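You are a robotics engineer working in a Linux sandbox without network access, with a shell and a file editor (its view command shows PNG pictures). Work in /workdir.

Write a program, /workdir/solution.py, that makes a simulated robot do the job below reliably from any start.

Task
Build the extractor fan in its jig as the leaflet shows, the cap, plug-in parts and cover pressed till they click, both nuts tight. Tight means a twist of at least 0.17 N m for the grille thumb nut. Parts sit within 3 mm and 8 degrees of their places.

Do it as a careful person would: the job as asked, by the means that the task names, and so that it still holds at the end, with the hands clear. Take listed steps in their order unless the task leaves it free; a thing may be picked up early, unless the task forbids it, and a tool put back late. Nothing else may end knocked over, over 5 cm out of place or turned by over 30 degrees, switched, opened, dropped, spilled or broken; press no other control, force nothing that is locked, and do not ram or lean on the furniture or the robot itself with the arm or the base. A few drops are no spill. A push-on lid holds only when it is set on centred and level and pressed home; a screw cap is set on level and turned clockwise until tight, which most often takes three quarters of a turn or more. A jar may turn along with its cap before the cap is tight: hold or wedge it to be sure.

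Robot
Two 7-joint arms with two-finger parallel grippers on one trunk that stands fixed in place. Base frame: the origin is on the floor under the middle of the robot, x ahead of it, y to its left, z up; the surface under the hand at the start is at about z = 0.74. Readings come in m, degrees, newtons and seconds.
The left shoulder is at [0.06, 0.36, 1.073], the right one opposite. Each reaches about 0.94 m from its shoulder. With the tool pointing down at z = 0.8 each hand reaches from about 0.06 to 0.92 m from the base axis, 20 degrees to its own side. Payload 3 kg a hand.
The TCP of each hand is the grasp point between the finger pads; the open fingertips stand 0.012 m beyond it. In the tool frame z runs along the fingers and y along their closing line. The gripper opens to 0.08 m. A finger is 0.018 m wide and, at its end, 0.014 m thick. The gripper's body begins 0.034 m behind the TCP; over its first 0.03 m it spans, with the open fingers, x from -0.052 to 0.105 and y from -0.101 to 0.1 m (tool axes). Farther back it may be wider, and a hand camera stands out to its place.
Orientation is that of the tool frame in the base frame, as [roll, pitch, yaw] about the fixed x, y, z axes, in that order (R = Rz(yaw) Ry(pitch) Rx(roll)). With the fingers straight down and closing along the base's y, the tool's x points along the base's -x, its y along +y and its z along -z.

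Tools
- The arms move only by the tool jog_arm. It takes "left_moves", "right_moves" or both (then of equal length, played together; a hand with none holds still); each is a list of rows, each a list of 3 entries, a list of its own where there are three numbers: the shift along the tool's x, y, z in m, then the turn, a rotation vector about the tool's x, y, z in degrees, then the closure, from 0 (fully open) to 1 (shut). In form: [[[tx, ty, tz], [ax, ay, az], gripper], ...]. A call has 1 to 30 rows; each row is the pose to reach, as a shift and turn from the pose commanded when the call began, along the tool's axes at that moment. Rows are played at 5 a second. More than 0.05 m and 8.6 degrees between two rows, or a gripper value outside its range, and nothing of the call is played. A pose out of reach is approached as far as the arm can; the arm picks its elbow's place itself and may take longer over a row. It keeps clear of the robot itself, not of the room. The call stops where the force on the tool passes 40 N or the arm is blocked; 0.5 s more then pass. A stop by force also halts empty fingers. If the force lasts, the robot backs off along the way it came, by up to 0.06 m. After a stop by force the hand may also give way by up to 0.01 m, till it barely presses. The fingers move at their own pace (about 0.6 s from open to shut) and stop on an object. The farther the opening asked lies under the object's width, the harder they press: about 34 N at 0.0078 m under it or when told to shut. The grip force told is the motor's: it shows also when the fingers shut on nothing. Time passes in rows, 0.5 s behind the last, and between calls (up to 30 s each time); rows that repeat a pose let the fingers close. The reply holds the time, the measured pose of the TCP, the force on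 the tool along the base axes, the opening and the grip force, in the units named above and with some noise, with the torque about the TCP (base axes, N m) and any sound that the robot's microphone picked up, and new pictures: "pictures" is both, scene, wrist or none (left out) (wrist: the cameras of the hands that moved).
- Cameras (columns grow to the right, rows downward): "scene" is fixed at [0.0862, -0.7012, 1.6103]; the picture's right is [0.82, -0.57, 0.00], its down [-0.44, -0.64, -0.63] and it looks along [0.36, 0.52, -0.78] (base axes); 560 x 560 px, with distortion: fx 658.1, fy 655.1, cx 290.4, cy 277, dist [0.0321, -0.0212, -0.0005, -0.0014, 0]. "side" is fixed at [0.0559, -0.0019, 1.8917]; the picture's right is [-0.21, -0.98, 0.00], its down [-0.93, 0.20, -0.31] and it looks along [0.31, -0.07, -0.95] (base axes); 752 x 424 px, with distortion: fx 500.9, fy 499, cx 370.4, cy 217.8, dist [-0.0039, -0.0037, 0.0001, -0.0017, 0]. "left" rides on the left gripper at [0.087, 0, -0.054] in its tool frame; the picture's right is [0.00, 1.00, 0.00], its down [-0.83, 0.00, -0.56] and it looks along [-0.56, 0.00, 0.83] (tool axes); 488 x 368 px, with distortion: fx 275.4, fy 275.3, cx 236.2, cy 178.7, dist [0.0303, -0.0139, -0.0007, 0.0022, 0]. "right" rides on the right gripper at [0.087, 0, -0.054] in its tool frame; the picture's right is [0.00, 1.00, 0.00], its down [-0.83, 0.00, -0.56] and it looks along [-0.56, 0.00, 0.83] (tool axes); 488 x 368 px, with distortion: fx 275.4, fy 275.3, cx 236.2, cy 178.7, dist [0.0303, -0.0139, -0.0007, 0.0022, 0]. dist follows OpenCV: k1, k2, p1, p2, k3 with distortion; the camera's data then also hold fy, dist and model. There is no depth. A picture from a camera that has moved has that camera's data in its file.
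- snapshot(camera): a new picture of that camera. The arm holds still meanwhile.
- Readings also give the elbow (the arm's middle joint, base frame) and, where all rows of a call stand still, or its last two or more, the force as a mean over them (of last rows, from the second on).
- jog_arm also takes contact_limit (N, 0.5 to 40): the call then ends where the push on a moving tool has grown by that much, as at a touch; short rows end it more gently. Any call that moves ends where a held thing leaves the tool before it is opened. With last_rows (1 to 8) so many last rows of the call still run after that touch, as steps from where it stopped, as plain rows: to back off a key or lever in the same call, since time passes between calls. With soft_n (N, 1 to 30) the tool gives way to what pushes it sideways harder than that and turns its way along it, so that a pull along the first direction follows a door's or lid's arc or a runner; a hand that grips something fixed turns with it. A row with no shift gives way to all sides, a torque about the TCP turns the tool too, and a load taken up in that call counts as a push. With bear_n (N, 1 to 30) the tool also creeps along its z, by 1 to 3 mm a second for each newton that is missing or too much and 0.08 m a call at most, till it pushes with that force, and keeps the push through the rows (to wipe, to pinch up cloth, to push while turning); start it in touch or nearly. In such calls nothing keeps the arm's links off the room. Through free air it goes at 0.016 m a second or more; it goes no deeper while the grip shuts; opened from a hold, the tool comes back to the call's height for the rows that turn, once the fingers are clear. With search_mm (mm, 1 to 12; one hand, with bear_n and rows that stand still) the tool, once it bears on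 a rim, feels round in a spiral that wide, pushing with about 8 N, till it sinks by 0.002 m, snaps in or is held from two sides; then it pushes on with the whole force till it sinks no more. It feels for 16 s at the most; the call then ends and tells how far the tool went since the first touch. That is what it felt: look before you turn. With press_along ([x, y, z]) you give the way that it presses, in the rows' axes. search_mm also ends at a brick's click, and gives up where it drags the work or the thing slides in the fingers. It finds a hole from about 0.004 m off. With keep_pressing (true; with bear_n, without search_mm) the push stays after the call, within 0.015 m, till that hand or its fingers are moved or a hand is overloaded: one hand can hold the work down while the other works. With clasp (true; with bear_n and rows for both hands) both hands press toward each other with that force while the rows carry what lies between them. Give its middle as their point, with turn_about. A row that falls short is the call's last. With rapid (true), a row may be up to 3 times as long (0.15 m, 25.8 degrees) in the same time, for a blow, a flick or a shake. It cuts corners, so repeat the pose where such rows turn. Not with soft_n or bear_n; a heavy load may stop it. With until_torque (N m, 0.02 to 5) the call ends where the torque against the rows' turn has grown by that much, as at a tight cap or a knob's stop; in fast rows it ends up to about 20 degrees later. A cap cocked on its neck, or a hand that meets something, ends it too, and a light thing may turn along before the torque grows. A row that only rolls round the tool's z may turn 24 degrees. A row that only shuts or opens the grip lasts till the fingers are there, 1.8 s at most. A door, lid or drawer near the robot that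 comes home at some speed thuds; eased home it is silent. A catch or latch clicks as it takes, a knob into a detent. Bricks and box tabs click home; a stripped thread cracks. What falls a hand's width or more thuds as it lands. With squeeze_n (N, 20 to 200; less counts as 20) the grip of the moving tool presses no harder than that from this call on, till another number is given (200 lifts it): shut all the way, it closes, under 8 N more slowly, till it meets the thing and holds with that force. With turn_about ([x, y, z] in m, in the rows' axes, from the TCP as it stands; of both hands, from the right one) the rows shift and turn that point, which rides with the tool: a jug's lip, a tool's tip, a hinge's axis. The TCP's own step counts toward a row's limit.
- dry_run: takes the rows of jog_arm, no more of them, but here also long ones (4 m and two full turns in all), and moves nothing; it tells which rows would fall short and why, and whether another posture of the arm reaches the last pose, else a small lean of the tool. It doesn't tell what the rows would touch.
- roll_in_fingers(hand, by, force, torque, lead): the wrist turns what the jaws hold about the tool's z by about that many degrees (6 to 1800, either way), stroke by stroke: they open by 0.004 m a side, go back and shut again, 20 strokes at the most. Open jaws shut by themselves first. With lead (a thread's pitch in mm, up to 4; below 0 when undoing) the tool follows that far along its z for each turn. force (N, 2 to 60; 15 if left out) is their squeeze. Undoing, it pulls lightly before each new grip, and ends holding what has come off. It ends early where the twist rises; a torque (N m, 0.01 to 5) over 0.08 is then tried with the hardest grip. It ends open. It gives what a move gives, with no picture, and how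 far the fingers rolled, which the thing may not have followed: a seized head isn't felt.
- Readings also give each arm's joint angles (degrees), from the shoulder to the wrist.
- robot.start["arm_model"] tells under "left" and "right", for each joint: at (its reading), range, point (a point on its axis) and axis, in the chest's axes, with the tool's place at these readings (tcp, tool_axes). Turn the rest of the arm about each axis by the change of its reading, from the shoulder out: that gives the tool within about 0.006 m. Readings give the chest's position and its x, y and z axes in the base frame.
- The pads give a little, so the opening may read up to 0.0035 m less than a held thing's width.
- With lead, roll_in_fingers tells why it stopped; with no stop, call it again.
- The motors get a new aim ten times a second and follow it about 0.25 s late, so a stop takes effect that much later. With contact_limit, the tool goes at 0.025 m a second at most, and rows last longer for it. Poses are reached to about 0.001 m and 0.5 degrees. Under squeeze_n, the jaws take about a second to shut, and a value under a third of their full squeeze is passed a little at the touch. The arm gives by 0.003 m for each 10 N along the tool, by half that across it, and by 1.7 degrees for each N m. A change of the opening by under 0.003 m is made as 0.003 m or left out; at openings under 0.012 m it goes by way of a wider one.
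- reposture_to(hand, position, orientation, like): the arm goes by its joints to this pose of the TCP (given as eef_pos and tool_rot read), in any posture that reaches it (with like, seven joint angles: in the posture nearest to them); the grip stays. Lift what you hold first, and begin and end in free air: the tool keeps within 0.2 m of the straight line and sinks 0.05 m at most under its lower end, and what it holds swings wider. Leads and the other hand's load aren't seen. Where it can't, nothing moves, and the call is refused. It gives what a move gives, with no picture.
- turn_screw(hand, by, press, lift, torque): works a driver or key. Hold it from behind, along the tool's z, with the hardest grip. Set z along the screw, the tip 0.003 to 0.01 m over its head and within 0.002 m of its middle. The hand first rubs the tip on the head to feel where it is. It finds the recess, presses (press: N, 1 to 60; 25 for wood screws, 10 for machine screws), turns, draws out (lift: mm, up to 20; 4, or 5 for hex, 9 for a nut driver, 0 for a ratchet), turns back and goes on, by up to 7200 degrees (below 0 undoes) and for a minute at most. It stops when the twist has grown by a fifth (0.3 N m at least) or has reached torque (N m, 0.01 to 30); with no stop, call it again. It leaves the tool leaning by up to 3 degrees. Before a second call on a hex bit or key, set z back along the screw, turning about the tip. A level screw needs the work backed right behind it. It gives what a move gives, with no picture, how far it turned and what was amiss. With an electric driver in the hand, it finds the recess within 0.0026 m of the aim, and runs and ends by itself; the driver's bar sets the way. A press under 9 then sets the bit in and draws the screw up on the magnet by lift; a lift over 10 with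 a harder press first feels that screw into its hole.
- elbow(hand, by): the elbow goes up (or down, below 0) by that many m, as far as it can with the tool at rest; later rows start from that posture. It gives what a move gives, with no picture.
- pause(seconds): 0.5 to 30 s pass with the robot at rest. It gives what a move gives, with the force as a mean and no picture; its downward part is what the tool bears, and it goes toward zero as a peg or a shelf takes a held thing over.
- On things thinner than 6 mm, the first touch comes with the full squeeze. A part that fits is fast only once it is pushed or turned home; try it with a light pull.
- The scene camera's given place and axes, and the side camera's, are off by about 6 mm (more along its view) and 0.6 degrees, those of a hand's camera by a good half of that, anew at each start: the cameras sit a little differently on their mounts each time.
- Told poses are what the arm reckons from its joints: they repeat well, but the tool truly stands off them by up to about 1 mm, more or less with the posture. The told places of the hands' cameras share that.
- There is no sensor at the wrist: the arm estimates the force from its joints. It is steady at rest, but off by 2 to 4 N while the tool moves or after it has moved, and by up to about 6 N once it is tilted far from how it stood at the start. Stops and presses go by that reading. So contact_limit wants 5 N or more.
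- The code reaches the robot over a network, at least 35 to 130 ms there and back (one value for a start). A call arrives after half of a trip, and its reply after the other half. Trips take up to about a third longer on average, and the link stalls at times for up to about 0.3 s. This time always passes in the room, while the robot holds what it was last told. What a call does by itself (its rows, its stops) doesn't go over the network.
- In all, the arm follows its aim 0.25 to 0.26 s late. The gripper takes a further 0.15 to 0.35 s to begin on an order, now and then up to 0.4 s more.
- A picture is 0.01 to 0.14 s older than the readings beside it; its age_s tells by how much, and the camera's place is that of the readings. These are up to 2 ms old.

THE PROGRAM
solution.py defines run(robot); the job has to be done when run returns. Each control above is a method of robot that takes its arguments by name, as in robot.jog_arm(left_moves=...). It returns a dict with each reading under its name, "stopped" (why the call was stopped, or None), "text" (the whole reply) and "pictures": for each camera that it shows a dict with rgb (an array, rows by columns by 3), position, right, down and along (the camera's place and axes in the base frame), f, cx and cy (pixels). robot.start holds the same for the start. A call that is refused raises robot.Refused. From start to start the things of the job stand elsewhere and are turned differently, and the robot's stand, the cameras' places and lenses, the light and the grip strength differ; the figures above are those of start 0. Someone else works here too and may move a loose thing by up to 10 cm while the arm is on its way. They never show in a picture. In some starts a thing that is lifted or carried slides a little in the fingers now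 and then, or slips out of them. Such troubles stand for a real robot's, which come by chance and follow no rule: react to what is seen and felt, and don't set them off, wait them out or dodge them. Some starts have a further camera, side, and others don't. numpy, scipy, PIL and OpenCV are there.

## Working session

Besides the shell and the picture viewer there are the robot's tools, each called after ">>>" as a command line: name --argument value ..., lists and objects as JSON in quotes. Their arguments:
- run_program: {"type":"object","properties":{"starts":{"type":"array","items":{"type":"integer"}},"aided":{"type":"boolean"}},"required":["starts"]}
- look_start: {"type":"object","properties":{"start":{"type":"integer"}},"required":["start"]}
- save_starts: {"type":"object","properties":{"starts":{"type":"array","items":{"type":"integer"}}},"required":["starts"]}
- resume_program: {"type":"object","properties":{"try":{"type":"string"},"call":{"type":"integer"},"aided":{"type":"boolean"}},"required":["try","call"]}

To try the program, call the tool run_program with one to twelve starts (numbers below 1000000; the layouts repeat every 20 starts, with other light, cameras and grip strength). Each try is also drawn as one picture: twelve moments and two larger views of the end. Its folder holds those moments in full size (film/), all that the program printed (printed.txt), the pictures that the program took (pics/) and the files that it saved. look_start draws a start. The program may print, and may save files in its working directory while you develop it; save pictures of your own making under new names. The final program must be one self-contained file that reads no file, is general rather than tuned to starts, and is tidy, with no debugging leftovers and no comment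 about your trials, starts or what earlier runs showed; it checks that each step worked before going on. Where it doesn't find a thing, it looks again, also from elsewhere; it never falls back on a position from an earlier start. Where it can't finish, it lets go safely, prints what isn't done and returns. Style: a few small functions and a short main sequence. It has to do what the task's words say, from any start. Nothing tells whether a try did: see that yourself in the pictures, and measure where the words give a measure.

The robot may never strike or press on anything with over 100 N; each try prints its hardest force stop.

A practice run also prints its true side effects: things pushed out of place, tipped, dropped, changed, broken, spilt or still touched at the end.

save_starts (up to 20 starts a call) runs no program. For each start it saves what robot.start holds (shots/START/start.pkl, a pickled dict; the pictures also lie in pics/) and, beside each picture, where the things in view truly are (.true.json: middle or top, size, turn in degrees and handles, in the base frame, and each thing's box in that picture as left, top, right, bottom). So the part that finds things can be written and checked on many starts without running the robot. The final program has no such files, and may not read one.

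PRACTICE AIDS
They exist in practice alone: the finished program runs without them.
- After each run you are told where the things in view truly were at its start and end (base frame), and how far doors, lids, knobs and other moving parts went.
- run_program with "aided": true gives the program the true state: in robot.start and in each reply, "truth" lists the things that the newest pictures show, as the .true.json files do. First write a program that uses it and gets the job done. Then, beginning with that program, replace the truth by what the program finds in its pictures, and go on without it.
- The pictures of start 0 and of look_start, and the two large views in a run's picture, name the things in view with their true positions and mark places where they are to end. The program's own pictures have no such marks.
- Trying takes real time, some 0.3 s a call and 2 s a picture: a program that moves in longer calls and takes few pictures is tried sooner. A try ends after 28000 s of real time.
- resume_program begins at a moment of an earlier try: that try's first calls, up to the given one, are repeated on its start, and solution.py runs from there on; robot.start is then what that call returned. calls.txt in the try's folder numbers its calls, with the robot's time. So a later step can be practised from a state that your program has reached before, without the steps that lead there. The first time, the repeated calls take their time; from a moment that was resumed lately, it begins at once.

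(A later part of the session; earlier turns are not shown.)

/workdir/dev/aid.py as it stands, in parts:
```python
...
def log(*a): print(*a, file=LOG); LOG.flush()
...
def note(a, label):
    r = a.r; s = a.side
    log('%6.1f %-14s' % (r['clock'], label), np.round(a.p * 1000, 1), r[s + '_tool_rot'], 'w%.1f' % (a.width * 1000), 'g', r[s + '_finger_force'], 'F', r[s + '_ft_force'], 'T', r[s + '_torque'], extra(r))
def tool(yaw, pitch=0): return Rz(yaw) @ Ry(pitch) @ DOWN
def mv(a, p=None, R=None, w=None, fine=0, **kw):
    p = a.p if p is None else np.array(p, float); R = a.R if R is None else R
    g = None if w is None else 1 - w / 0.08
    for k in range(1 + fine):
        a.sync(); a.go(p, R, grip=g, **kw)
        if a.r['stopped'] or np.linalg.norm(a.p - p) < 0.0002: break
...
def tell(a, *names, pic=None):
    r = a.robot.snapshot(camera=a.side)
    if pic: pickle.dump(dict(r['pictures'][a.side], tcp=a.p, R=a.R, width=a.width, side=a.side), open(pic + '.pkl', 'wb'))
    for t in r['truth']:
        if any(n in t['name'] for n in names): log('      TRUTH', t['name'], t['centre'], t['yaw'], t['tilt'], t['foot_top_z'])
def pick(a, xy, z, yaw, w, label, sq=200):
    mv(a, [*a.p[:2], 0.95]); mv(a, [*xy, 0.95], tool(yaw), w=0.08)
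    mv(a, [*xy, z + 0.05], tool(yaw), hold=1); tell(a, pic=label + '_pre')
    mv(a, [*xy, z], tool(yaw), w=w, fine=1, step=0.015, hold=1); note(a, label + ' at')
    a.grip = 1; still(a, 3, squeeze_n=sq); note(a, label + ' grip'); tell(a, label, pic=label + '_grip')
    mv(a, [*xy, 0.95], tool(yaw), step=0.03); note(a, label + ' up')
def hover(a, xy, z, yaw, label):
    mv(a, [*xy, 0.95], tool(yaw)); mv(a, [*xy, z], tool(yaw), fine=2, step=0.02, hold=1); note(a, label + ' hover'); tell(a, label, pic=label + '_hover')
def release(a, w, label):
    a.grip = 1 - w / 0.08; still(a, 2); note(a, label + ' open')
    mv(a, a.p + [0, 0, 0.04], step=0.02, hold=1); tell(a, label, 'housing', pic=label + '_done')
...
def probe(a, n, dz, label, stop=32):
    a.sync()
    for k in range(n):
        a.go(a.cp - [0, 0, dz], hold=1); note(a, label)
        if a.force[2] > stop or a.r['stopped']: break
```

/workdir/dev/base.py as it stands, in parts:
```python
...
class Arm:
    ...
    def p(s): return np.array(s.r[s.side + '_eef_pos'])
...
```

```bash
cd /workdir; cat dev/fit.py; cat dev/g2.py; cat dev/truth.py dev/mont.py dev/cam.py
```

```text
import numpy as np, cv2, pickle
from collections import namedtuple
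from scipy.spatial.transform import Rotation as Rot
MM = 1e-3
Shape = namedtuple('Shape', 'points tone layer')
def ring(r, z, x=0.0, y=0.0, n=36):
    a = np.arange(n) * 2 * np.pi / n
    return np.c_[x + r * np.cos(a), y + r * np.sin(a), np.full(n, z)]
def cylinder(r, z0, z1, x=0.0, y=0.0): return np.r_[ring(r, z0, x, y), ring(r, z1, x, y)]
def box(a, b, z0, z1, x=0.0, y=0.0):
    return np.array([[x + i * a / 2, y + j * b / 2, z] for z in (z0, z1) for i, j in ((-1, -1), (1, -1), (1, 1), (-1, 1))])
def pose(p=(0, 0, 0), R=np.eye(3)):
    T = np.eye(4); T[:3, :3] = R; T[:3, 3] = p; return T
def twist(x): return pose(x[:3], Rot.from_rotvec(x[3:6]).as_matrix())
def apply(T, P): return np.asarray(P) @ T[:3, :3].T + T[:3, 3]
inv = np.linalg.inv
class View:
    def __init__(s, pic):
        s.pic = pic
        s.told = pose(pic['position'], Rot.from_matrix(np.array([pic['right'], pic['down'], pic['along']]).T).as_matrix())
        s.img = cv2.GaussianBlur(pic['rgb'].astype('f4'), (0, 0), 0.7)
        s.f = np.array([pic['f'], pic['fy']]); s.c = np.array([pic['cx'], pic['cy']])
    def pixels(s, Q):
        x, y = Q[..., 0] / Q[..., 2], Q[..., 1] / Q[..., 2]
        k1, k2, p1, p2, k3 = s.pic['dist']; r2 = np.minimum(x * x + y * y, 2)
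        g = 1 + r2 * (k1 + r2 * (k2 + r2 * k3))
        return s.c + s.f * np.stack([x * g + 2 * p1 * x * y + p2 * (r2 + 2 * x * x), y * g + p1 * (r2 + 2 * y * y) + 2 * p2 * x * y], -1)
def outline(view, shapes, spacing=3.0):
    hulls = []; first = 0
    for s in shapes:
        uv = s.points[:, :2] / np.maximum(s.points[:, 2:], 0.01) * view.f
        i = cv2.convexHull(uv.astype('f4'), returnPoints=False)[:, 0]
        d = np.roll(uv[i], -1, 0) - uv[i]; L = np.linalg.norm(d, axis=1) + 1e-9
        hulls.append((i + first, uv[i], d, L, np.c_[d[:, 1], -d[:, 0]] / L[:, None])); first += len(uv)
    out = []
    for k, (s, (i, uv, d, L, n)) in enumerate(zip(shapes, hulls)):
        if s.tone is None: continue
        c = np.r_[0, np.cumsum(L)]; at = np.arange(spacing / 2, c[-1], max(spacing, c[-1] / 300))
        e = np.searchsorted(c, at) - 1; t = (at - c[e]) / L[e]
        q = uv[e] + t[:, None] * d[e]; keep = np.ones(len(q), bool)
        for j, (o, h) in enumerate(zip(shapes, hulls)):
            if j != k and o.layer >= s.layer:
                keep &= (q @ h[4].T - (h[1] * h[4]).sum(1)).max(1) > 2.0
        a, b = i[e], np.roll(i, -1)[e]
        za, zb = s.points[a - a.min() * 0 - (i.min() * 0) - sum(len(o.points) for o in shapes[:k]), 2], s.points[b - sum(len(o.points) for o in shapes[:k]), 2]
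        t = t * za / (t * za + (1 - t) * zb)
        out.append(np.c_[a, b, t, n[e], np.full(len(q), s.tone), np.full(len(q), k)][keep])
    return np.concatenate(out)
def sample_pixels(view, shapes, S):
    P = np.concatenate([s.points for s in shapes]); t = S[:, 2:3]
    return view.pixels(P[S[:, 0].astype(int)] * (1 - t) + P[S[:, 1].astype(int)] * t)
def find_edges(view, uv, n, tone, reach):
    o = np.arange(-reach - 1, reach + 1.01, 0.5); tang = n[:, ::-1] * [1, -1]
    prof = 0
    for k in (-1, 0, 1):
        q = (uv[:, None] + o[None, :, None] * n[:, None] + k * tang[:, None]).astype('f4')
        prof = prof + cv2.remap(view.img, q[..., 0], q[..., 1], cv2.INTER_CUBIC, borderMode=cv2.BORDER_REPLICATE) / 3
    g = prof[:, :-2] - prof[:, 2:]
    g = np.where(tone[:, None] == 0, np.sqrt((g ** 2).mean(2)), tone[:, None] * g[..., 2] * .6 + tone[:, None] * g[..., 1] * .4)
    peak = (g[:, 1:-1] >= g[:, :-2]) & (g[:, 1:-1] > g[:, 2:])
    o = o[2:-2]
    k = np.argmax(np.where(peak, g[:, 1:-1], 0) * np.exp(-0.5 * (o / reach) ** 2), 1); r = np.arange(len(k))
    a, b, c = g[r, k], g[r, k + 1], g[r, k + 2]
    off = o[k] + 0.25 * (a - c) / np.minimum(a - 2 * b + c, -1e-6) * peak[r, k]
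    h, w = view.img.shape[:2]
    inside = (uv > 3).all(1) & (uv < [w - 4, h - 4]).all(1)
    return off, np.clip((b - 1.5) / 5, 0, 1) * peak[r, k] * inside, inside
def fit(build, x0, sigma, reaches=(8, 5, 3, 2, 2), dbg=None):
    x0 = np.array(x0, float); x = x0.copy(); sigma = np.array(sigma, float)
    for reach in reaches:
        data = []
        for view, shapes in build(x):
            S = outline(view, shapes); uv = sample_pixels(view, shapes, S)
            off, w, ins = find_edges(view, uv, S[:, 3:5], S[:, 5], reach)
            data.append((S, uv + off[:, None] * S[:, 3:5], w, ins))
        def res(x): return np.concatenate([((sample_pixels(v, sh, S) - q) * S[:, 3:5]).sum(1) for (v, sh), (S, q, _, _) in zip(build(x), data)])
        w0 = np.concatenate([d[2] for d in data]); r0 = res(x)
        J = np.stack([(res(x + 1e-3 * sigma * e) - r0) / 1e-3 for e in np.eye(len(x))], 1)
        d = np.zeros(len(x))
        for scale in np.geomspace(reach, max(0.4, reach / 5), 8):
            r = r0 + J @ d; w = w0 / (1 + (r / scale) ** 2) ** 2
            d = -np.linalg.solve(J.T @ (J * w[:, None]) + np.eye(len(x)), J.T @ (w * r0) + (x - x0) / sigma)
        x = x + d * sigma
    r = res(x); ins = np.concatenate([d[3] for d in data])
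    good = (np.abs(r) < 1) & (w0 > 0.2)
    if dbg is not None: dbg.update(data=data, r=r, w=w, good=good, cov=np.linalg.inv(J.T @ (J * w[:, None]) + np.eye(len(x))) * np.outer(sigma, sigma))
    return x, good.sum() / max(1, ins.sum())
def draw(view, shapes, data=None, z=2):
    im = cv2.resize((255 * (view.pic['rgb'] / 255.) ** .65).astype('u1'), None, fx=z, fy=z, interpolation=cv2.INTER_CUBIC)
    S = outline(view, shapes) if data is None else data[0]; uv = sample_pixels(view, shapes, S)
    for k, u in enumerate(uv):
        ok = data is None or (abs((u - data[1][k]) @ S[k, 3:5]) < 1 and data[2][k] > .2)
        cv2.circle(im, tuple(int(round(v)) for v in np.clip((u + .5) * z - .5, -99, 9999)), 1 if z > 2 else 0, (0, 255, 0) if ok else (255, 0, 0), -1)
    return im
from g1 import *
import g1
G0=dict(rimtop=6.5,rimbot=-4,sock=6.5,sy=-69,x0=-45,x1=-16,x2=14,x3=45,wall=3.3,dy=25,dr=48,cupr=24,cupin=21,cuptop=-33,stud=49.5,studtop=50,studr=3,jig=4,wall2=3.3,jl=90,jl2=100,jx=84.5,jy=112.5,csock=6.5,bx=190,by=240,bz=-61)
def housing(g):
    g={k:v*MM for k,v in g.items()}; w=2*g['wall']
    S=[Shape(box(.144,.2,g['rimbot'],g['rimtop']),1,0),
       Shape(box(.016+w,.024+w,0,g['sock'],g['x0'],g['sy']),-1,1),
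       Shape(box(.016+w,.016+w,0,g['sock'],g['x1'],g['sy']),-1,1),
       Shape(cylinder(.009+g['wall2'],0,g['csock'],g['x2'],g['sy']),-1,1),
       Shape(box(.014+w,.026+w,0,g['sock'],g['x3'],g['sy']),-1,1),
       Shape(ring(g['dr'],0,0,g['dy'],72),-1,1),
       Shape(ring(g['cupr'],g['cuptop'],0,g['dy'],72),1,2),
       Shape(ring(g['cupin'],g['cuptop'],0,g['dy'],72),-1,3),
       Shape(box(g['bx'],g['by'],g['bz'],g['bz']),0,-2)]
    for s in (1,-1):
        S.append(Shape(cylinder(g['studr'],0,g['studtop'],s*g['stud'],g['dy']-s*g['stud']),0,4))
        S.append(Shape(box(g['jx']-.0725,g['jl'],g['jig'],g['jig'],s*(g['jx']+.0725)/2,0),0,0))
        S.append(Shape(box(g['jl2'],g['jy']-.1005,g['jig'],g['jig'],0,s*(g['jy']+.1005)/2),0,0))
    return S
g1.housing=housing
free=list(G0); X=[]
for st in (0,6,8):
    for side in ('right','left'):
        d={}
        V,build,x,q=solve(st,side,G0,free,d); X.append(list(x[10:])+[x[8]*1e3,q])
        if st==0 and side=='right': mont([draw(v,s,dd,3) for (v,s),dd in list(zip(build(x),d['data']))[6:7]],1,'v/a.png')
for k,c in zip(free+['z','q'],np.array(X).T): print(k,np.round(c,2))
import json,glob
def truth(i):
    T={}
    for f in glob.glob(f'/workdir/shots/{i}/pics/*.true.json'):
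        for t in json.load(open(f))['things']:
            T[(t['name'],tuple(t['centre']))]=t
    return [T[k] for k in sorted(T)]
import sys,pickle,numpy as np,cv2
def load(f):
    if f.endswith('.pkl'): return pickle.load(open(f,'rb'))['rgb']
    return cv2.imread(f)[...,::-1]
def mont(ims,cols,out,scale=1,rot=False,labels=None):
    ims=[np.ascontiguousarray(i[::-1,::-1] if rot else i) for i in ims]
    ims=[cv2.resize(i,None,fx=scale,fy=scale,interpolation=cv2.INTER_CUBIC if scale>1 else cv2.INTER_AREA) for i in ims]
    h=max(i.shape[0] for i in ims);w=max(i.shape[1] for i in ims)
    M=np.zeros((h*((len(ims)+cols-1)//cols),w*cols,3),np.uint8)
    for k,i in enumerate(ims):
        if labels: cv2.putText(i,str(labels[k]),(3,14),0,0.45,(255,255,0),1,cv2.LINE_AA)
        M[(k//cols)*h:(k//cols)*h+i.shape[0],(k%cols)*w:(k%cols)*w+i.shape[1]]=i
    cv2.imwrite(out,M[...,::-1])
if __name__=='__main__':
    out,cols,scale,rot=sys.argv[1:5]
    fs=sys.argv[5:]
    mont([load(f) for f in fs],int(cols),'/workdir/dev/v/'+out+'.png',float(scale),int(rot),[f.split('/')[-1][:-4] for f in fs])
import numpy as np, cv2
def project(pic, P):
    A = np.array([pic['right'], pic['down'], pic['along']])
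    q = (np.asarray(P, float) - pic['position']) @ A.T
    x, y = q[..., 0] / q[..., 2], q[..., 1] / q[..., 2]
    k1, k2, p1, p2, k3 = pic['dist']; r2 = x * x + y * y
    g = 1 + r2 * (k1 + r2 * (k2 + r2 * k3))
    return np.stack([pic['cx'] + pic['f'] * (x * g + 2 * p1 * x * y + p2 * (r2 + 2 * x * x)), pic['cy'] + pic['fy'] * (y * g + p1 * (r2 + 2 * y * y) + 2 * p2 * x * y)], -1)
def ortho(pic, o, ex, ey, w, h, res):
    X, Y = np.meshgrid(np.arange(-w, w, res), np.arange(-h, h, res))
    uv = project(pic, np.asarray(o) + X[..., None] * np.asarray(ex) + Y[..., None] * np.asarray(ey)).astype('f4')
    return cv2.remap(pic['rgb'], uv[..., 0], uv[..., 1], cv2.INTER_CUBIC)
def grid(im, w, h, res, step=0.02):
    im = im.copy(); o = im.copy()
    for v in np.arange(-20, 21) * step:
        x = int(round((v + w) / res)); y = int(round((v + h) / res))
        cv2.line(o, (x, 0), (x, 5000), (255, 0, 0) if v == 0 else (255, 255, 0), 1); cv2.line(o, (0, y), (5000, y), (255, 0, 0) if v == 0 else (255, 255, 0), 1)
    return cv2.addWeighted(im, .7, o, .3, 0)
```

```bash
cd /workdir; cat dev/g1.py; cat dev/e8.py; cat runs/011_start0/log.txt | cut -c1-260 | tail -50; cat runs/011_start0/calls.txt | cut -c1-120 | tail -40
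```

```text
from fit import *
from mont import mont
import sys
G0=dict(rimtop=8,rimbot=-3,sock=8,sy=-69,sx1=45,sx2=15,wall=3.8,dy=25,dr=48,cupr=24,cuptop=-35,stud=49.5,studtop=48,jig=4,wall2=3.8)
def housing(g):
    g={k:v*MM for k,v in g.items()}; w=2*g['wall']
    S=[Shape(box(.144,.2,g['rimbot'],g['rimtop']),1,0),
       Shape(box(.016+w,.024+w,0,g['sock'],-g['sx1'],g['sy']),-1,-1),
       Shape(box(.016+w,.016+w,0,g['sock'],-g['sx2'],g['sy']),-1,-1),
       Shape(cylinder(.009+g['wall2'],0,g['sock'],g['sx2'],g['sy']),-1,-1),
       Shape(box(.014+w,.026+w,0,g['sock'],g['sx1'],g['sy']),-1,-1),
       Shape(ring(g['dr'],0,0,g['dy'],72),-1,-1)]
    S=[S[0]]+[s._replace(layer=1) for s in S[1:]]
    for s in (1,-1):
        S.append(Shape(cylinder(.003,0,g['studtop'],s*g['stud'],g['dy']-s*g['stud']),None,2))
    return S
FING=[Shape(np.r_[box(.02,.018,-.01,.013,0,s*.047),box(.024,.02,-.04,-.02,0,s*.058)],None,9) for s in (1,-1)]
def load(st,side): 
    V=[View(pickle.load(open(f'../runs/006_start{st}/C_{side}_{k}.pkl','rb'))) for k in range(11)]
    for v in V: v.tool=pose(v.pic['tcp'],v.pic['R'])
    return V
HP={0:(.495,-.05),6:(.595,0),8:(.495,.05)}
def moved(T,S): return [s._replace(points=apply(T,s.points)) for s in S]
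def solve(st,side,G,free=(),dbg=None):
    V=load(st,side)
    def build(x):
        g=dict(G); 
        for k,v in zip(free,x[10:]): g[k]=v
        S=housing(g); H=twist([x[6],x[7],x[8],0,0,x[9]])
        return [(v,moved(inv(v.told@twist(x[:6]))@H,S)+moved(inv(v.told@twist(x[:6]))@v.tool,FING)) for v in V]
    x,q=fit(build,[0]*6+[*HP[st],.815,0]+[G[k] for k in free],[.003]*3+[.006]*3+[.003]*3+[.01]+[2]*len(free),(8,6,4,3,2,2),dbg)
    return V,build,x,q
if __name__=='__main__':
    free=[k for k in G0 if k not in ('cupr','cuptop','stud','studtop','jig')]
    print(free)
    np.set_printoptions(precision=2,suppress=True,linewidth=200)
    for st in (0,6,8):
        for side in ('right','left'):
            d={}
            V,build,x,q=solve(st,side,G0,free,d)
            print(st,side,'q%.2f'%q,'rms%.2f'%np.sqrt(np.mean(d['r'][d['good']]**2)),x[:3]*1e3,np.degrees(x[3:6]),(x[6:9]-[*HP[st],.815])*1e3,'%.2f'%np.degrees(x[9]),x[10:])
            if st==0 and side=='right': mont([draw(v,s,dd) for (v,s),dd in list(zip(build(x),d['data']))[1:9:2]],2,'v/a.png')
def run(robot):
    a = Arm(robot, 'right'); L = Arm(robot, 'left')
    H = np.array([0.495, -0.05]); D = H + [0, 0.025]; S = [D + [0.049, -0.049], D - [0.049, -0.049]]
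    for xy, yaw, s in (((0.303, -0.117), 0, S[0]), ((0.57, -0.196), 100, S[1])):
        pick(a, xy, 0.774, yaw, 0.03, 'spacer')
        hover(a, s, 0.903, 90, 'spacer')
        mv(a, [*s, 0.84], contact_limit=6, step=0.005); note(a, 'sp down')
        release(a, 0.023, 'spacer')
    mv(a, [0.4, -0.4, 1.0])
    pick(L, (0.556, 0.337), 0.759, 36, 0.045, 'fan grille')
    hover(L, D, 0.888, 0, 'fan grille')
    mv(L, [*D, 0.85], contact_limit=6, step=0.005); note(L, 'gr down')
    release(L, 0.045, 'fan grille')
    mv(L, [0.4, 0.4, 1.0])
    pick(a, (0.482, -0.241), 0.755, 90, 0.04, 'nut')
    hover(a, S[0], 0.883, 90, 'nut')
    probe(a, 12, 0.0015, 'nut', 6); tell(a, 'nut')
    for k in range(3):
        a.r = robot.roll_in_fingers(hand='right', by=720, force=15, torque=0.25, lead=1.0); note(a, 'roll'); tell(a, 'nut', pic='nut_%d' % k)
    log(list(a.r))
 178.2 sp down        [543.9 -74.  847.4] [-179.7, -0.2, -90.1] w14.2 g 33.8 F [-0.6, 1.8, 1.1] T [-0.19, -0.01, -0.02] stopped in row 13 (right hand): the force on the tool changed by as much as was asked; the commanded pose now lies on the row's line, as far
 179.7 spacer open    [543.9 -74.  847.4] [-179.7, -0.2, -90.1] w23.1 g 0.1 F [-0.5, 1.8, 0.5] T [-0.18, -0.02, -0.03] 
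      TRUTH grille spacer [0.544, -0.074, 0.828] 87.0 0 [0.813, 0.843]
      TRUTH grille spacer [0.57, -0.196, 0.755] 55.0 0 [0.74, 0.77]
      TRUTH fan housing [0.495, -0.05, 0.807] -90.0 0 [0.752, 0.863]
 188.0 spacer at      [ 570.4 -195.9  775. ] [-179.7, 0.1, -80.0] w29.7 g 0.1 F [0.0, 1.0, 4.4] T [0.37, 0.16, -0.16] 
 189.6 spacer grip    [ 570.4 -196.1  775.3] [-179.7, -0.1, -80.0] w14.2 g 34.0 F [-1.4, 1.5, 5.3] T [0.32, 0.02, -0.14] 
      TRUTH grille spacer [0.544, -0.074, 0.828] 87.0 0 [0.813, 0.843]
      TRUTH grille spacer [0.57, -0.196, 0.755] 55.0 0 [0.74, 0.77]
 191.6 spacer up      [ 569.5 -195.5  947.2] [179.5, -0.4, -80.1] w14.2 g 34.4 F [-0.7, 1.0, 0.2] T [-0.06, 0.11, -0.13] 
 196.2 spacer hover   [446.1  23.9 903. ] [-179.9, 0.2, -90.2] w13.9 g 34.3 F [-1.9, 0.5, -0.6] T [0.04, -0.2, -0.08] 
      TRUTH grille spacer [0.544, -0.074, 0.828] 87.0 0 [0.813, 0.843]
      TRUTH grille spacer [0.446, 0.024, 0.881] 45.0 0 [0.866, 0.896]
 199.6 sp down        [445.5  23.9 849.5] [-179.9, 0.2, -90.2] w13.9 g 33.3 F [-1.7, 0.8, 0.5] T [-0.01, -0.11, -0.11] stopped in row 13 (right hand): the force on the tool changed by as much as was asked; the commanded pose now lies on the row's line, as far 
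 201.0 spacer open    [445.5  23.9 849.5] [-179.9, 0.2, -90.2] w22.8 g 0.0 F [-0.7, 0.6, -1.0] T [0.0, -0.01, -0.14] 
      TRUTH grille spacer [0.543, -0.074, 0.828] 87.0 0 [0.813, 0.843]
      TRUTH grille spacer [0.446, 0.024, 0.828] 45.0 0 [0.813, 0.843]
      TRUTH fan housing [0.495, -0.05, 0.807] -90.0 0 [0.752, 0.863]
 213.8 fan grille at  [556.  336.4 759. ] [180.0, 0.2, -144.0] w44.9 g 0.0 F [-1.0, -0.6, -0.1] T [0.16, -0.07, -0.17] 
 215.4 fan grille grip [555.  337.2 759.4] [180.0, 0.2, -144.0] w32.7 g 34.2 F [-0.5, -1.1, -0.6] T [0.24, -0.11, -0.1] 
      TRUTH fan grille [0.555, 0.337, 0.749] -54.0 0 [0.74, 0.758]
 217.6 fan grille up  [556.7 336.8 949.3] [179.9, 0.1, -144.0] w32.7 g 33.8 F [-0.1, -2.0, -0.6] T [0.37, -0.1, -0.19] 
 224.0 fan grille hover [494.7 -25.4 887.8] [-179.9, -0.3, -179.7] w32.3 g 34.1 F [-0.4, -1.8, -0.5] T [0.47, -0.1, -0.13] 
      TRUTH fan grille [0.495, -0.025, 0.877] -94.0 0 [0.867, 0.886]
 225.4 gr down        [494.7 -25.2 882.9] [-180.0, -0.3, -179.7] w32.3 g 34.4 F [-1.2, -2.3, 0.6] T [0.42, -0.21, -0.16] stopped in row 3 (left hand): the force on the tool changed by as much as was asked; the commanded pose now lies on the row's line, as far 
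 226.9 fan grille open [494.7 -25.2 882.9] [-180.0, -0.3, -179.7] w44.6 g 0.0 F [-1.3, -2.3, 0.5] T [0.44, -0.19, -0.15] 
      TRUTH fan grille [0.495, -0.025, 0.872] -94.0 0 [0.863, 0.881]
      TRUTH fan housing [0.495, -0.05, 0.807] -90.0 0 [0.752, 0.863]
 239.6 nut at         [ 481.8 -240.9  755. ] [-180.0, -0.2, -90.1] w39.9 g 0.0 F [-2.7, 1.1, -0.5] T [0.01, -0.33, 0.12] 
 241.2 nut grip       [ 481.9 -241.2  755. ] [179.9, -0.2, -90.1] w24.1 g 34.3 F [-2.4, 0.9, -0.8] T [0.02, -0.3, 0.12] 
      TRUTH grille thumb nut [0.482, -0.241, 0.747] -77.0 0 [0.74, 0.754]
      TRUTH grille thumb nut [0.339, -0.185, 0.747] 18.0 0 [0.74, 0.754]
 243.4 nut up         [ 481.9 -241.4  950.7] [-180.0, -0.2, -90.1] w24.1 g 33.7 F [0.2, 1.6, -1.5] T [-0.01, 0.09, -0.11] 
 249.2 nut hover      [544.1 -73.9 883. ] [179.8, -0.2, -89.9] w24.1 g 34.4 F [-0.8, -0.8, -1.5] T [0.03, -0.01, 0.04] 
      TRUTH grille thumb nut [0.544, -0.074, 0.875] -77.0 0 [0.868, 0.882]
      TRUTH grille thumb nut [0.339, -0.185, 0.747] 18.0 0 [0.74, 0.754]
 250.4 nut            [544.3 -73.9 882.8] [179.8, -0.2, -89.9] w24.1 g 34.0 F [-0.7, -1.0, 1.5] T [0.07, -0.01, 0.08] 
 251.4 nut            [544.3 -73.8 882.7] [179.8, -0.2, -89.9] w24.1 g 34.0 F [-2.2, -2.1, 7.2] T [0.06, 0.03, 0.1] 
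      TRUTH grille thumb nut [0.544, -0.074, 0.875] -77.0 0 [0.868, 0.882]
      TRUTH grille thumb nut [0.339, -0.185, 0.747] 18.0 0 [0.74, 0.754]
 273.6 roll           [547.5 -74.8 879.6] [179.7, 0.0, -60.0] w0.0 g 0.1 F [-2.7, 1.5, -1.0] T [-0.13, -0.13, -0.05] fingers rolled: 150.0 | strokes: 2 | stopped: the grip shut on nothing
      TRUTH grille thumb nut [0.592, -0.103, 0.749] 91.0 25 [0.738, 0.761]
      TRUTH grille thumb nut [0.339, -0.185, 0.747] 18.0 0 [0.74, 0.754]
 275.9 roll           [547.5 -74.8 879.6] [179.7, 0.0, -60.0] w0.0 g 0.0 F [-2.7, 1.5, -1.0] T [-0.13, -0.13, -0.05] fingers rolled: 0.0 | strokes: 0 | stopped: the jaws are shut, and hold nothing
      TRUTH grille thumb nut [0.592, -0.103, 0.749] 91.0 25 [0.738, 0.761]
      TRUTH grille thumb nut [0.339, -0.185, 0.747] 18.0 0 [0.74, 0.754]
 278.2 roll           [547.5 -74.8 879.6] [179.7, 0.0, -60.0] w0.0 g 0.1 F [-2.7, 1.5, -1.1] T [-0.14, -0.13, -0.05] fingers rolled: 0.0 | strokes: 0 | stopped: the jaws are shut, and hold nothing
      TRUTH grille thumb nut [0.592, -0.103, 0.749] 91.0 25 [0.738, 0.761]
      TRUTH grille thumb nut [0.339, -0.185, 0.747] 18.0 0 [0.74, 0.754]
['stopped', 'text', 'clock', 'left_eef_pos', 'left_tool_rot', 'left_ft_force', 'left_mean force', 'left_torque', 'left_width', 'left_finger_force', 'left_joint angles', 'left_elbow', 'right_eef_pos', 'right_tool_rot', 'right_ft_force', 'right_mean force', 'rig
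162 209.3 s jog_arm
163 210.9 s jog_arm
164 211.0 s snapshot
165 212.8 s jog_arm
166 213.8 s jog_arm
167 215.4 s jog_arm
168 215.6 s snapshot
169 217.6 s jog_arm
170 220.3 s jog_arm
171 221.9 s jog_arm
172 223.0 s jog_arm
173 224.0 s jog_arm
174 224.1 s snapshot
175 225.4 s jog_arm
176 226.9 s jog_arm
177 228.3 s jog_arm
178 228.4 s snapshot
179 231.2 s jog_arm
180 232.3 s jog_arm
181 235.0 s jog_arm
182 236.7 s jog_arm
183 236.8 s snapshot
184 238.5 s jog_arm
185 239.6 s jog_arm
186 241.2 s jog_arm
187 241.3 s snapshot
188 243.4 s jog_arm
189 245.8 s jog_arm
190 248.2 s jog_arm
191 249.2 s jog_arm
192 249.3 s snapshot
193 250.4 s jog_arm
194 251.4 s jog_arm
195 251.6 s snapshot
196 273.6 s roll_in_fingers
197 273.7 s snapshot
198 275.9 s roll_in_fingers
199 276.0 s snapshot
200 278.2 s roll_in_fingers
201 278.3 s snapshot
```

View /workdir/start0/pics/000_scene.png

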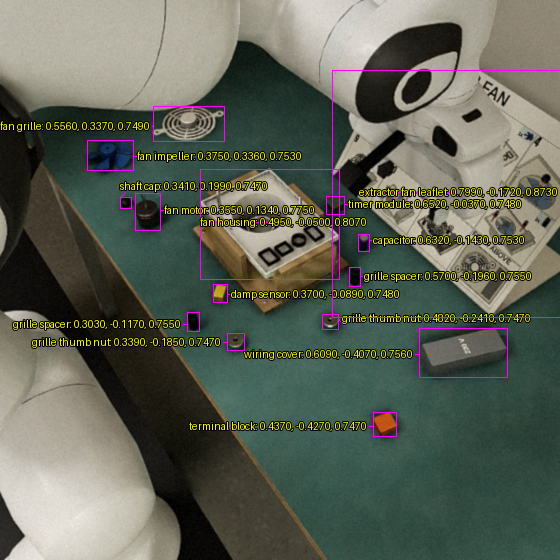

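```bash
cd /workdir; cat > dev/e9.py <<'EOF'
def get(a, name):
    r = a.robot.snapshot(camera=a.side)
    return [t for t in r['truth'] if t['name'] == name]
def run(robot):
    a = Arm(robot, 'right'); L = Arm(robot, 'left')
    H = np.array([0.495, -0.05]); D = H + [0, 0.025]; S = [D + [0.049, -0.049], D - [0.049, -0.049]]
    g = get(L, 'fan grille')[0]; log(g)
    mv(L, [*D, 0.888], tool(-90 - g['yaw']), fine=1, hold=1); note(L, 'turned'); tell(L, 'fan grille', pic='gr_hover')
    mv(L, [*D, 0.85], contact_limit=6, step=0.005); note(L, 'gr down')
    release(L, 0.045, 'fan grille')
    mv(L, [0.4, 0.4, 1.0])
    pick(a, (0.482, -0.241), 0.755, 90, 0.04, 'nut')
    hover(a, S[0], 0.883, 90, 'nut')
    probe(a, 16, 0.0015, 'nut', 6); tell(a, 'nut')
    for k in range(4):
        a.r = robot.roll_in_fingers(hand='right', by=360, force=15, torque=0.25, lead=1.0); note(a, 'roll'); tell(a, 'nut', pic='nut_%d' % k)
        log(a.r['text'])
EOF
cat dev/base.py dev/aid.py dev/e9.py > solution.py
```

```text
(no output)
```

>>> resume_program --try "runs/011_start0" --call 173 --aided true

```text
start 0: the program ran to its end; ended at 373 s after 43 calls; force stops 0; side effects: none; picture: runs/012_start0/film.png
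truly, at the start (base frame, m): fan motor middle [0.355, 0.134, 0.775], turned 116.0 degrees; fan impeller middle [0.375, 0.336, 0.753], turned -141.0 degrees; capacitor middle [0.632, -0.143, 0.753], turned -119.0 degrees; grille spacer middle [0.303, -0.117, 0.755], turned -3.0 degrees; grille spacer middle [0.57, -0.196, 0.755], turned 55.0 degrees; fan grille middle [0.556, 0.337, 0.749], turned -54.0 degrees; shaft cap middle [0.341, 0.199, 0.747], turned 57.0 degrees; timer module middle [0.652, -0.037, 0.748], turned 90.0 degrees; damp sensor middle [0.37, -0.089, 0.748], turned -136.0 degrees; terminal block middle [0.437, -0.427, 0.747], turned 168.0 degrees; wiring cover middle [0.609, -0.407, 0.756], turned 69.0 degrees; grille thumb nut middle [0.482, -0.241, 0.747], turned -77.0 degrees; grille thumb nut middle [0.339, -0.185, 0.747], turned 18.0 degrees; fan housing middle [0.495, -0.05, 0.807], turned -90.0 degrees; extractor fan leaflet middle [0.799, -0.172, 0.873], turned -90.0 degrees
truly, at the end (base frame, m): fan motor middle [0.355, 0.134, 0.775], turned 116.0 degrees; fan impeller middle [0.375, 0.336, 0.753], turned -141.0 degrees; grille spacer middle [0.543, -0.074, 0.828], turned 87.0 degrees; grille spacer middle [0.446, 0.025, 0.828], turned 45.0 degrees; fan grille middle [0.494, -0.025, 0.852], turned -90.0 degrees; shaft cap middle [0.341, 0.199, 0.747], turned 57.0 degrees; timer module middle [0.652, -0.037, 0.748], turned 90.0 degrees; damp sensor middle [0.37, -0.089, 0.748], turned -136.0 degrees; wiring cover middle [0.494, -0.119, 0.829], turned -90.0 degrees; grille thumb nut middle [0.544, -0.074, 0.857], turned -78.0 degrees; grille thumb nut middle [0.339, -0.185, 0.747], turned 18.0 degrees; fan housing middle [0.495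, -0.05, 0.807], turned -90.0 degrees; extractor fan leaflet middle [0.799, -0.172, 0.873], turned -90.0 degrees
```

```bash
cd /workdir; cat runs/012_start0/log.txt | cut -c1-420 | grep -v "^left_\|^chest\|^right_" | tail -70
```

```text
{'name': 'fan grille', 'centre': [0.495, -0.026, 0.878], 'size': [0.115, 0.115, 0.018], 'yaw': -90.0, 'tilt': 0, 'foot_top_z': [0.868, 0.887]}
 227.5 turned         [494.8 -24.5 888.2] [179.7, -0.1, -179.8] w32.7 g 34.2 F [-1.2, -1.0, -0.6] T [0.21, -0.11, -0.19] 
      TRUTH fan grille [0.495, -0.025, 0.878] -90.0 0 [0.869, 0.887]
 229.8 gr down        [495.1 -25.6 861.7] [179.8, -0.1, -179.7] w32.7 g 33.7 F [-0.7, -1.4, 0.9] T [0.27, -0.17, -0.04] stopped in row 7 (left hand): the force on the tool changed by as much as was asked; the commanded pose now lies on the row's line, as far along as the tool got
 231.2 fan grille open [495.2 -25.5 861.7] [179.8, -0.1, -179.7] w44.6 g 0.1 F [-0.5, -1.2, 0.5] T [0.26, -0.18, -0.04] 
      TRUTH fan grille [0.495, -0.025, 0.852] -90.0 0 [0.843, 0.861]
      TRUTH fan housing [0.495, -0.05, 0.807] -90.0 0 [0.752, 0.863]
 243.0 nut at         [ 481.7 -240.9  755.2] [-179.9, 0.0, -90.0] w39.9 g 0.0 F [-1.9, 0.6, 0.3] T [0.23, 0.03, 0.01] 
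 244.6 nut grip       [ 481.7 -240.9  755.3] [179.7, 0.3, -90.0] w24.1 g 33.7 F [-0.2, 1.2, -0.6] T [0.12, 0.13, 0.08] 
      TRUTH grille thumb nut [0.482, -0.241, 0.747] -77.0 0 [0.74, 0.754]
      TRUTH grille thumb nut [0.339, -0.185, 0.747] 18.0 0 [0.74, 0.754]
 246.9 nut up         [ 482.  -239.9  950.2] [179.8, -0.4, -89.8] w24.1 g 34.0 F [-1.9, 0.6, 0.2] T [-0.18, -0.22, -0.14] 
 253.9 nut hover      [544.8 -74.  882.5] [-179.8, 0.1, -90.0] w24.1 g 33.6 F [-1.1, 0.3, 0.1] T [0.03, -0.03, 0.03] 
      TRUTH grille thumb nut [0.544, -0.074, 0.873] -77.0 0 [0.866, 0.881]
      TRUTH grille thumb nut [0.339, -0.185, 0.747] 18.0 0 [0.74, 0.754]
 255.1 nut            [544.8 -74.1 881.5] [-179.8, 0.1, -90.0] w24.1 g 34.4 F [-1.6, 1.2, -0.4] T [-0.09, -0.06, -0.02] 
 256.1 nut            [544.8 -74.1 879.8] [-179.8, 0.1, -90.0] w24.1 g 33.9 F [-2.0, 1.2, 0.7] T [-0.1, -0.1, 0.02] 
 257.2 nut            [544.7 -74.2 878.6] [-179.8, 0.1, -90.0] w24.1 g 34.6 F [-1.7, 1.1, -0.1] T [-0.06, -0.15, -0.01] 
 258.2 nut            [544.9 -74.  876.7] [-179.8, 0.1, -90.0] w24.1 g 34.5 F [-1.3, 0.2, -0.8] T [0.06, -0.08, -0.06] 
 259.3 nut            [544.8 -74.  875.6] [-179.8, 0.1, -90.0] w24.1 g 33.8 F [-1.9, 1.2, -1.6] T [-0.08, -0.17, -0.11] 
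 260.3 nut            [544.7 -73.9 874.2] [-179.8, 0.1, -90.0] w24.1 g 33.8 F [-2.4, 0.2, 1.0] T [0.09, -0.29, -0.09] 
 261.4 nut            [544.8 -74.1 872.6] [-179.8, 0.1, -90.0] w24.1 g 33.8 F [-1.8, 0.2, -0.5] T [0.09, -0.26, -0.11] 
 262.4 nut            [544.7 -73.9 870.9] [-179.8, 0.1, -90.0] w24.1 g 34.3 F [-1.4, -0.4, -0.1] T [0.11, -0.1, -0.1] 
 263.4 nut            [544.5 -74.  869.6] [-179.8, 0.1, -89.9] w24.1 g 34.0 F [-0.6, -1.0, 0.7] T [0.17, -0.03, -0.11] 
 264.4 nut            [544.5 -74.  869.6] [-179.8, 0.1, -89.9] w24.1 g 34.2 F [-1.7, -1.7, 4.8] T [0.15, 0.0, -0.1] 
 265.5 nut            [544.5 -74.  869.6] [-179.8, 0.1, -89.9] w24.1 g 33.8 F [-2.4, -2.0, 7.2] T [0.15, 0.01, -0.11] 
      TRUTH grille thumb nut [0.544, -0.074, 0.861] -77.0 0 [0.854, 0.868]
      TRUTH grille thumb nut [0.339, -0.185, 0.747] 18.0 0 [0.74, 0.754]
 285.7 roll           [544.8 -73.1 868.3] [179.5, -0.2, 89.4] w38.3 g 0.0 F [-1.7, 1.2, -1.1] T [-0.15, -0.13, -0.06] fingers rolled: 360.0 | strokes: 3
      TRUTH grille thumb nut [0.545, -0.073, 0.86] -78.0 0 [0.853, 0.867]
      TRUTH grille thumb nut [0.339, -0.185, 0.747] 18.0 0 [0.74, 0.754]
clock: 285.7
fingers rolled: 360.0
strokes: 3
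 314.9 roll           [543.9 -72.9 867.1] [179.4, -0.1, 89.3] w38.3 g 0.0 F [-1.9, 0.6, -0.9] T [-0.12, -0.03, -0.14] fingers rolled: 360.0 | strokes: 3
      TRUTH grille thumb nut [0.544, -0.073, 0.859] -78.0 0 [0.852, 0.866]
      TRUTH grille thumb nut [0.339, -0.185, 0.747] 18.0 0 [0.74, 0.754]
clock: 314.9
fingers rolled: 360.0
strokes: 3
 343.5 roll           [543.4 -72.3 866.2] [179.6, 0.1, 89.5] w38.3 g 0.0 F [-1.5, 1.1, -0.4] T [-0.17, -0.06, -0.03] fingers rolled: 360.0 | strokes: 3
      TRUTH grille thumb nut [0.544, -0.073, 0.858] -78.0 0 [0.851, 0.865]
      TRUTH grille thumb nut [0.339, -0.185, 0.747] 18.0 0 [0.74, 0.754]
clock: 343.5
fingers rolled: 360.0
strokes: 3
 373.1 roll           [543.7 -73.4 865.3] [179.9, 0.3, 89.3] w38.3 g 0.0 F [-2.2, 1.9, 0.6] T [-0.15, -0.03, 0.04] fingers rolled: 360.0 | strokes: 3
      TRUTH grille thumb nut [0.544, -0.074, 0.857] -78.0 0 [0.85, 0.864]
      TRUTH grille thumb nut [0.339, -0.185, 0.747] 18.0 0 [0.74, 0.754]
clock: 373.1
fingers rolled: 360.0
strokes: 3
```

```bash
cd /workdir; tail -3 runs/012_start0/calls.txt; cat > dev/e10.py <<'EOF'
def run(robot):
    a = Arm(robot, 'right'); L = Arm(robot, 'left')
    H = np.array([0.495, -0.05]); D = H + [0, 0.025]; S = [D + [0.049, -0.049], D - [0.049, -0.049]]
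    for k in range(7):
        a.r = robot.roll_in_fingers(hand='right', by=360, force=15, torque=0.25, lead=1.0); note(a, 'roll'); tell(a, 'nut', 'grille', 'housing', pic='nut_%d' % k)
        if a.r['stopped']: break
    log(a.r['text'])
    mv(a, [*a.p[:2], 0.95]); mv(a, [*a.p[:2], 0.95], tool(90))
    pick(a, (0.339, -0.185), 0.755, 90, 0.04, 'nut')
    hover(a, S[1], 0.883, 90, 'nut')
    mv(a, [*S[1], 0.86], contact_limit=6, step=0.005); note(a, 'nut down'); tell(a, 'nut')
    for k in range(3):
        a.r = robot.roll_in_fingers(hand='right', by=1800, force=15, torque=0.25, lead=1.0); note(a, 'roll'); tell(a, 'nut', 'grille', 'housing', pic='nutb_%d' % k)
        if a.r['stopped']: break
    log(a.r['text'])
    mv(a, [*a.p[:2], 0.95]);
EOF
cat dev/base.py dev/aid.py dev/e10.py > solution.py
```

```text
214 343.7 s snapshot
215 373.1 s roll_in_fingers
216 373.2 s snapshot
```

>>> resume_program --try "runs/012_start0" --call 216 --aided true

```text
start 0: the program ran to its end; ended at 636 s after 31 calls; force stops 0; side effects: none; picture: runs/013_start0/film.png
truly, at the start (base frame, m): fan motor middle [0.355, 0.134, 0.775], turned 116.0 degrees; fan impeller middle [0.375, 0.336, 0.753], turned -141.0 degrees; capacitor middle [0.632, -0.143, 0.753], turned -119.0 degrees; grille spacer middle [0.303, -0.117, 0.755], turned -3.0 degrees; grille spacer middle [0.57, -0.196, 0.755], turned 55.0 degrees; fan grille middle [0.556, 0.337, 0.749], turned -54.0 degrees; shaft cap middle [0.341, 0.199, 0.747], turned 57.0 degrees; timer module middle [0.652, -0.037, 0.748], turned 90.0 degrees; damp sensor middle [0.37, -0.089, 0.748], turned -136.0 degrees; terminal block middle [0.437, -0.427, 0.747], turned 168.0 degrees; wiring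 cover middle [0.609, -0.407, 0.756], turned 69.0 degrees; grille thumb nut middle [0.482, -0.241, 0.747], turned -77.0 degrees; grille thumb nut middle [0.339, -0.185, 0.747], turned 18.0 degrees; fan housing middle [0.495, -0.05, 0.807], turned -90.0 degrees; extractor fan leaflet middle [0.799, -0.172, 0.873], turned -90.0 degrees
truly, at the end (base frame, m): fan motor middle [0.355, 0.134, 0.775], turned 116.0 degrees; fan impeller middle [0.375, 0.336, 0.753], turned -141.0 degrees; grille spacer middle [0.543, -0.074, 0.828], turned 87.0 degrees; grille spacer middle [0.445, 0.025, 0.828], turned 45.0 degrees; fan grille middle [0.494, -0.025, 0.852], turned -90.0 degrees; shaft cap middle [0.341, 0.199, 0.747], turned 57.0 degrees; timer module middle [0.652, -0.037, 0.748], turned 90.0 degrees; damp sensor middle [0.37, -0.089, 0.748], turned -136.0 degrees; wiring cover middle [0.494, -0.119, 0.829], turned -90.0 degrees; grille thumb nut middle [0.543, -0.074, 0.855], turned -105.0 degrees; grille thumb nut middle [0.446, 0.024, 0.855], turned 5.0 degrees; fan housing middle [0.495, -0.05, 0.807], turned -90.0 degrees; extractor fan leaflet middle [0.799, -0.172, 0.873], turned -90.0 degrees
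```

```bash
cd /workdir; cat runs/013_start0/log.txt | cut -c1-420 | grep -v "^left_\|^chest\|^right_\|spacer" | tail -70
```

```text
 400.9 roll           [543.6 -73.4 864.1] [179.3, 0.0, 89.3] w38.0 g 0.1 F [-1.0, 0.9, -0.2] T [-0.01, 0.06, -0.04] fingers rolled: 360.0 | strokes: 3
      TRUTH fan grille [0.495, -0.025, 0.852] -90.0 0 [0.843, 0.861]
      TRUTH grille thumb nut [0.544, -0.074, 0.856] -91.0 0 [0.849, 0.863]
      TRUTH grille thumb nut [0.339, -0.185, 0.747] 18.0 0 [0.74, 0.754]
      TRUTH fan housing [0.495, -0.05, 0.807] -90.0 0 [0.752, 0.863]
 430.1 roll           [543.7 -74.  863.2] [179.6, 0.2, 89.2] w38.0 g 0.0 F [-2.1, 1.6, -0.6] T [-0.25, -0.03, -0.08] fingers rolled: 360.0 | strokes: 3
      TRUTH fan grille [0.495, -0.025, 0.852] -90.0 0 [0.843, 0.861]
      TRUTH grille thumb nut [0.544, -0.074, 0.855] -90.0 0 [0.848, 0.862]
      TRUTH grille thumb nut [0.339, -0.185, 0.747] 18.0 0 [0.74, 0.754]
      TRUTH fan housing [0.495, -0.05, 0.807] -91.0 0 [0.752, 0.863]
 451.2 roll           [543.9 -73.7 863.4] [-179.6, 0.1, -105.1] w38.0 g 0.0 F [-1.6, 0.5, 0.2] T [0.0, -0.13, -0.24] fingers rolled: 2.0 | strokes: 2 | stopped: the twist at the wrist rose to the torque asked for
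      TRUTH fan grille [0.494, -0.025, 0.852] -90.0 0 [0.843, 0.861]
      TRUTH grille thumb nut [0.544, -0.074, 0.855] -105.0 0 [0.848, 0.862]
      TRUTH grille thumb nut [0.339, -0.185, 0.747] 18.0 0 [0.74, 0.754]
      TRUTH fan housing [0.495, -0.05, 0.807] -90.0 0 [0.752, 0.863]
clock: 451.2
fingers rolled: 2.0
strokes: 2
stopped: the twist at the wrist rose to the torque asked for
 461.0 nut at         [ 338.9 -185.4  755. ] [-179.9, 0.2, -90.0] w39.9 g 0.1 F [-1.6, 0.7, -0.1] T [0.0, -0.03, -0.01] 
 462.7 nut grip       [ 338.9 -185.4  755. ] [-179.9, 0.2, -90.0] w24.1 g 33.9 F [-1.7, 0.6, 0.0] T [0.0, -0.05, -0.01] 
      TRUTH grille thumb nut [0.544, -0.074, 0.855] -105.0 0 [0.848, 0.862]
      TRUTH grille thumb nut [0.338, -0.185, 0.747] 18.0 0 [0.74, 0.754]
 465.9 nut up         [ 339.8 -186.   949.6] [180.0, 0.2, -90.0] w24.1 g 34.4 F [-1.5, 1.2, 0.3] T [0.0, -0.03, -0.12] 
 472.2 nut hover      [445.5  24.5 883.5] [179.9, -0.1, -90.0] w24.1 g 33.8 F [-1.3, -0.3, -0.2] T [0.05, -0.14, -0.04] 
      TRUTH grille thumb nut [0.544, -0.074, 0.855] -105.0 0 [0.848, 0.862]
      TRUTH grille thumb nut [0.445, 0.024, 0.875] 18.0 0 [0.868, 0.882]
 474.1 nut down       [446.1  23.8 869. ] [179.9, 0.0, -90.0] w24.1 g 34.2 F [-2.4, 2.1, 0.5] T [-0.15, -0.26, -0.2] stopped in row 5 (right hand): the force on the tool changed by as much as was asked; the commanded pose now lies on the row's line, as far along as the tool got
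      TRUTH grille thumb nut [0.544, -0.074, 0.855] -105.0 0 [0.848, 0.862]
      TRUTH grille thumb nut [0.446, 0.023, 0.861] 18.0 0 [0.854, 0.868]
 538.4 roll           [445.7  25.2 864.7] [-179.5, 0.2, 79.5] w38.3 g 0.1 F [-1.2, 0.2, -0.2] T [0.1, 0.09, -0.23] fingers rolled: 1090.0 | strokes: 7
      TRUTH fan grille [0.494, -0.025, 0.852] -90.0 0 [0.843, 0.861]
      TRUTH grille thumb nut [0.543, -0.074, 0.855] -105.0 0 [0.848, 0.862]
      TRUTH grille thumb nut [0.445, 0.024, 0.858] 8.0 0 [0.851, 0.865]
      TRUTH fan housing [0.494, -0.05, 0.807] -90.0 0 [0.752, 0.863]
 599.9 roll           [445.3  25.2 861.5] [-180.0, -0.3, 88.8] w38.9 g 0.0 F [-1.3, 0.2, 0.8] T [-0.01, -0.11, -0.3] fingers rolled: 890.0 | strokes: 6
      TRUTH fan grille [0.494, -0.025, 0.852] -90.0 0 [0.843, 0.861]
      TRUTH grille thumb nut [0.543, -0.073, 0.855] -105.0 0 [0.848, 0.862]
      TRUTH grille thumb nut [0.445, 0.025, 0.855] -152.0 0 [0.848, 0.862]
      TRUTH fan housing [0.494, -0.049, 0.807] -90.0 0 [0.752, 0.863]
 633.9 roll           [445.9  25.2 861. ] [-180.0, 0.3, -115.5] w38.0 g 0.1 F [-0.4, 1.8, -0.8] T [-0.13, 0.01, -0.1] fingers rolled: 184.0 | strokes: 4 | stopped: the twist at the wrist rose to the torque asked for
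      TRUTH fan grille [0.494, -0.025, 0.852] -90.0 0 [0.843, 0.861]
      TRUTH grille thumb nut [0.543, -0.074, 0.855] -105.0 0 [0.848, 0.862]
      TRUTH grille thumb nut [0.446, 0.024, 0.855] 5.0 0 [0.848, 0.862]
      TRUTH fan housing [0.495, -0.05, 0.807] -90.0 0 [0.752, 0.863]
clock: 633.9
fingers rolled: 184.0
strokes: 4
stopped: the twist at the wrist rose to the torque asked for
```

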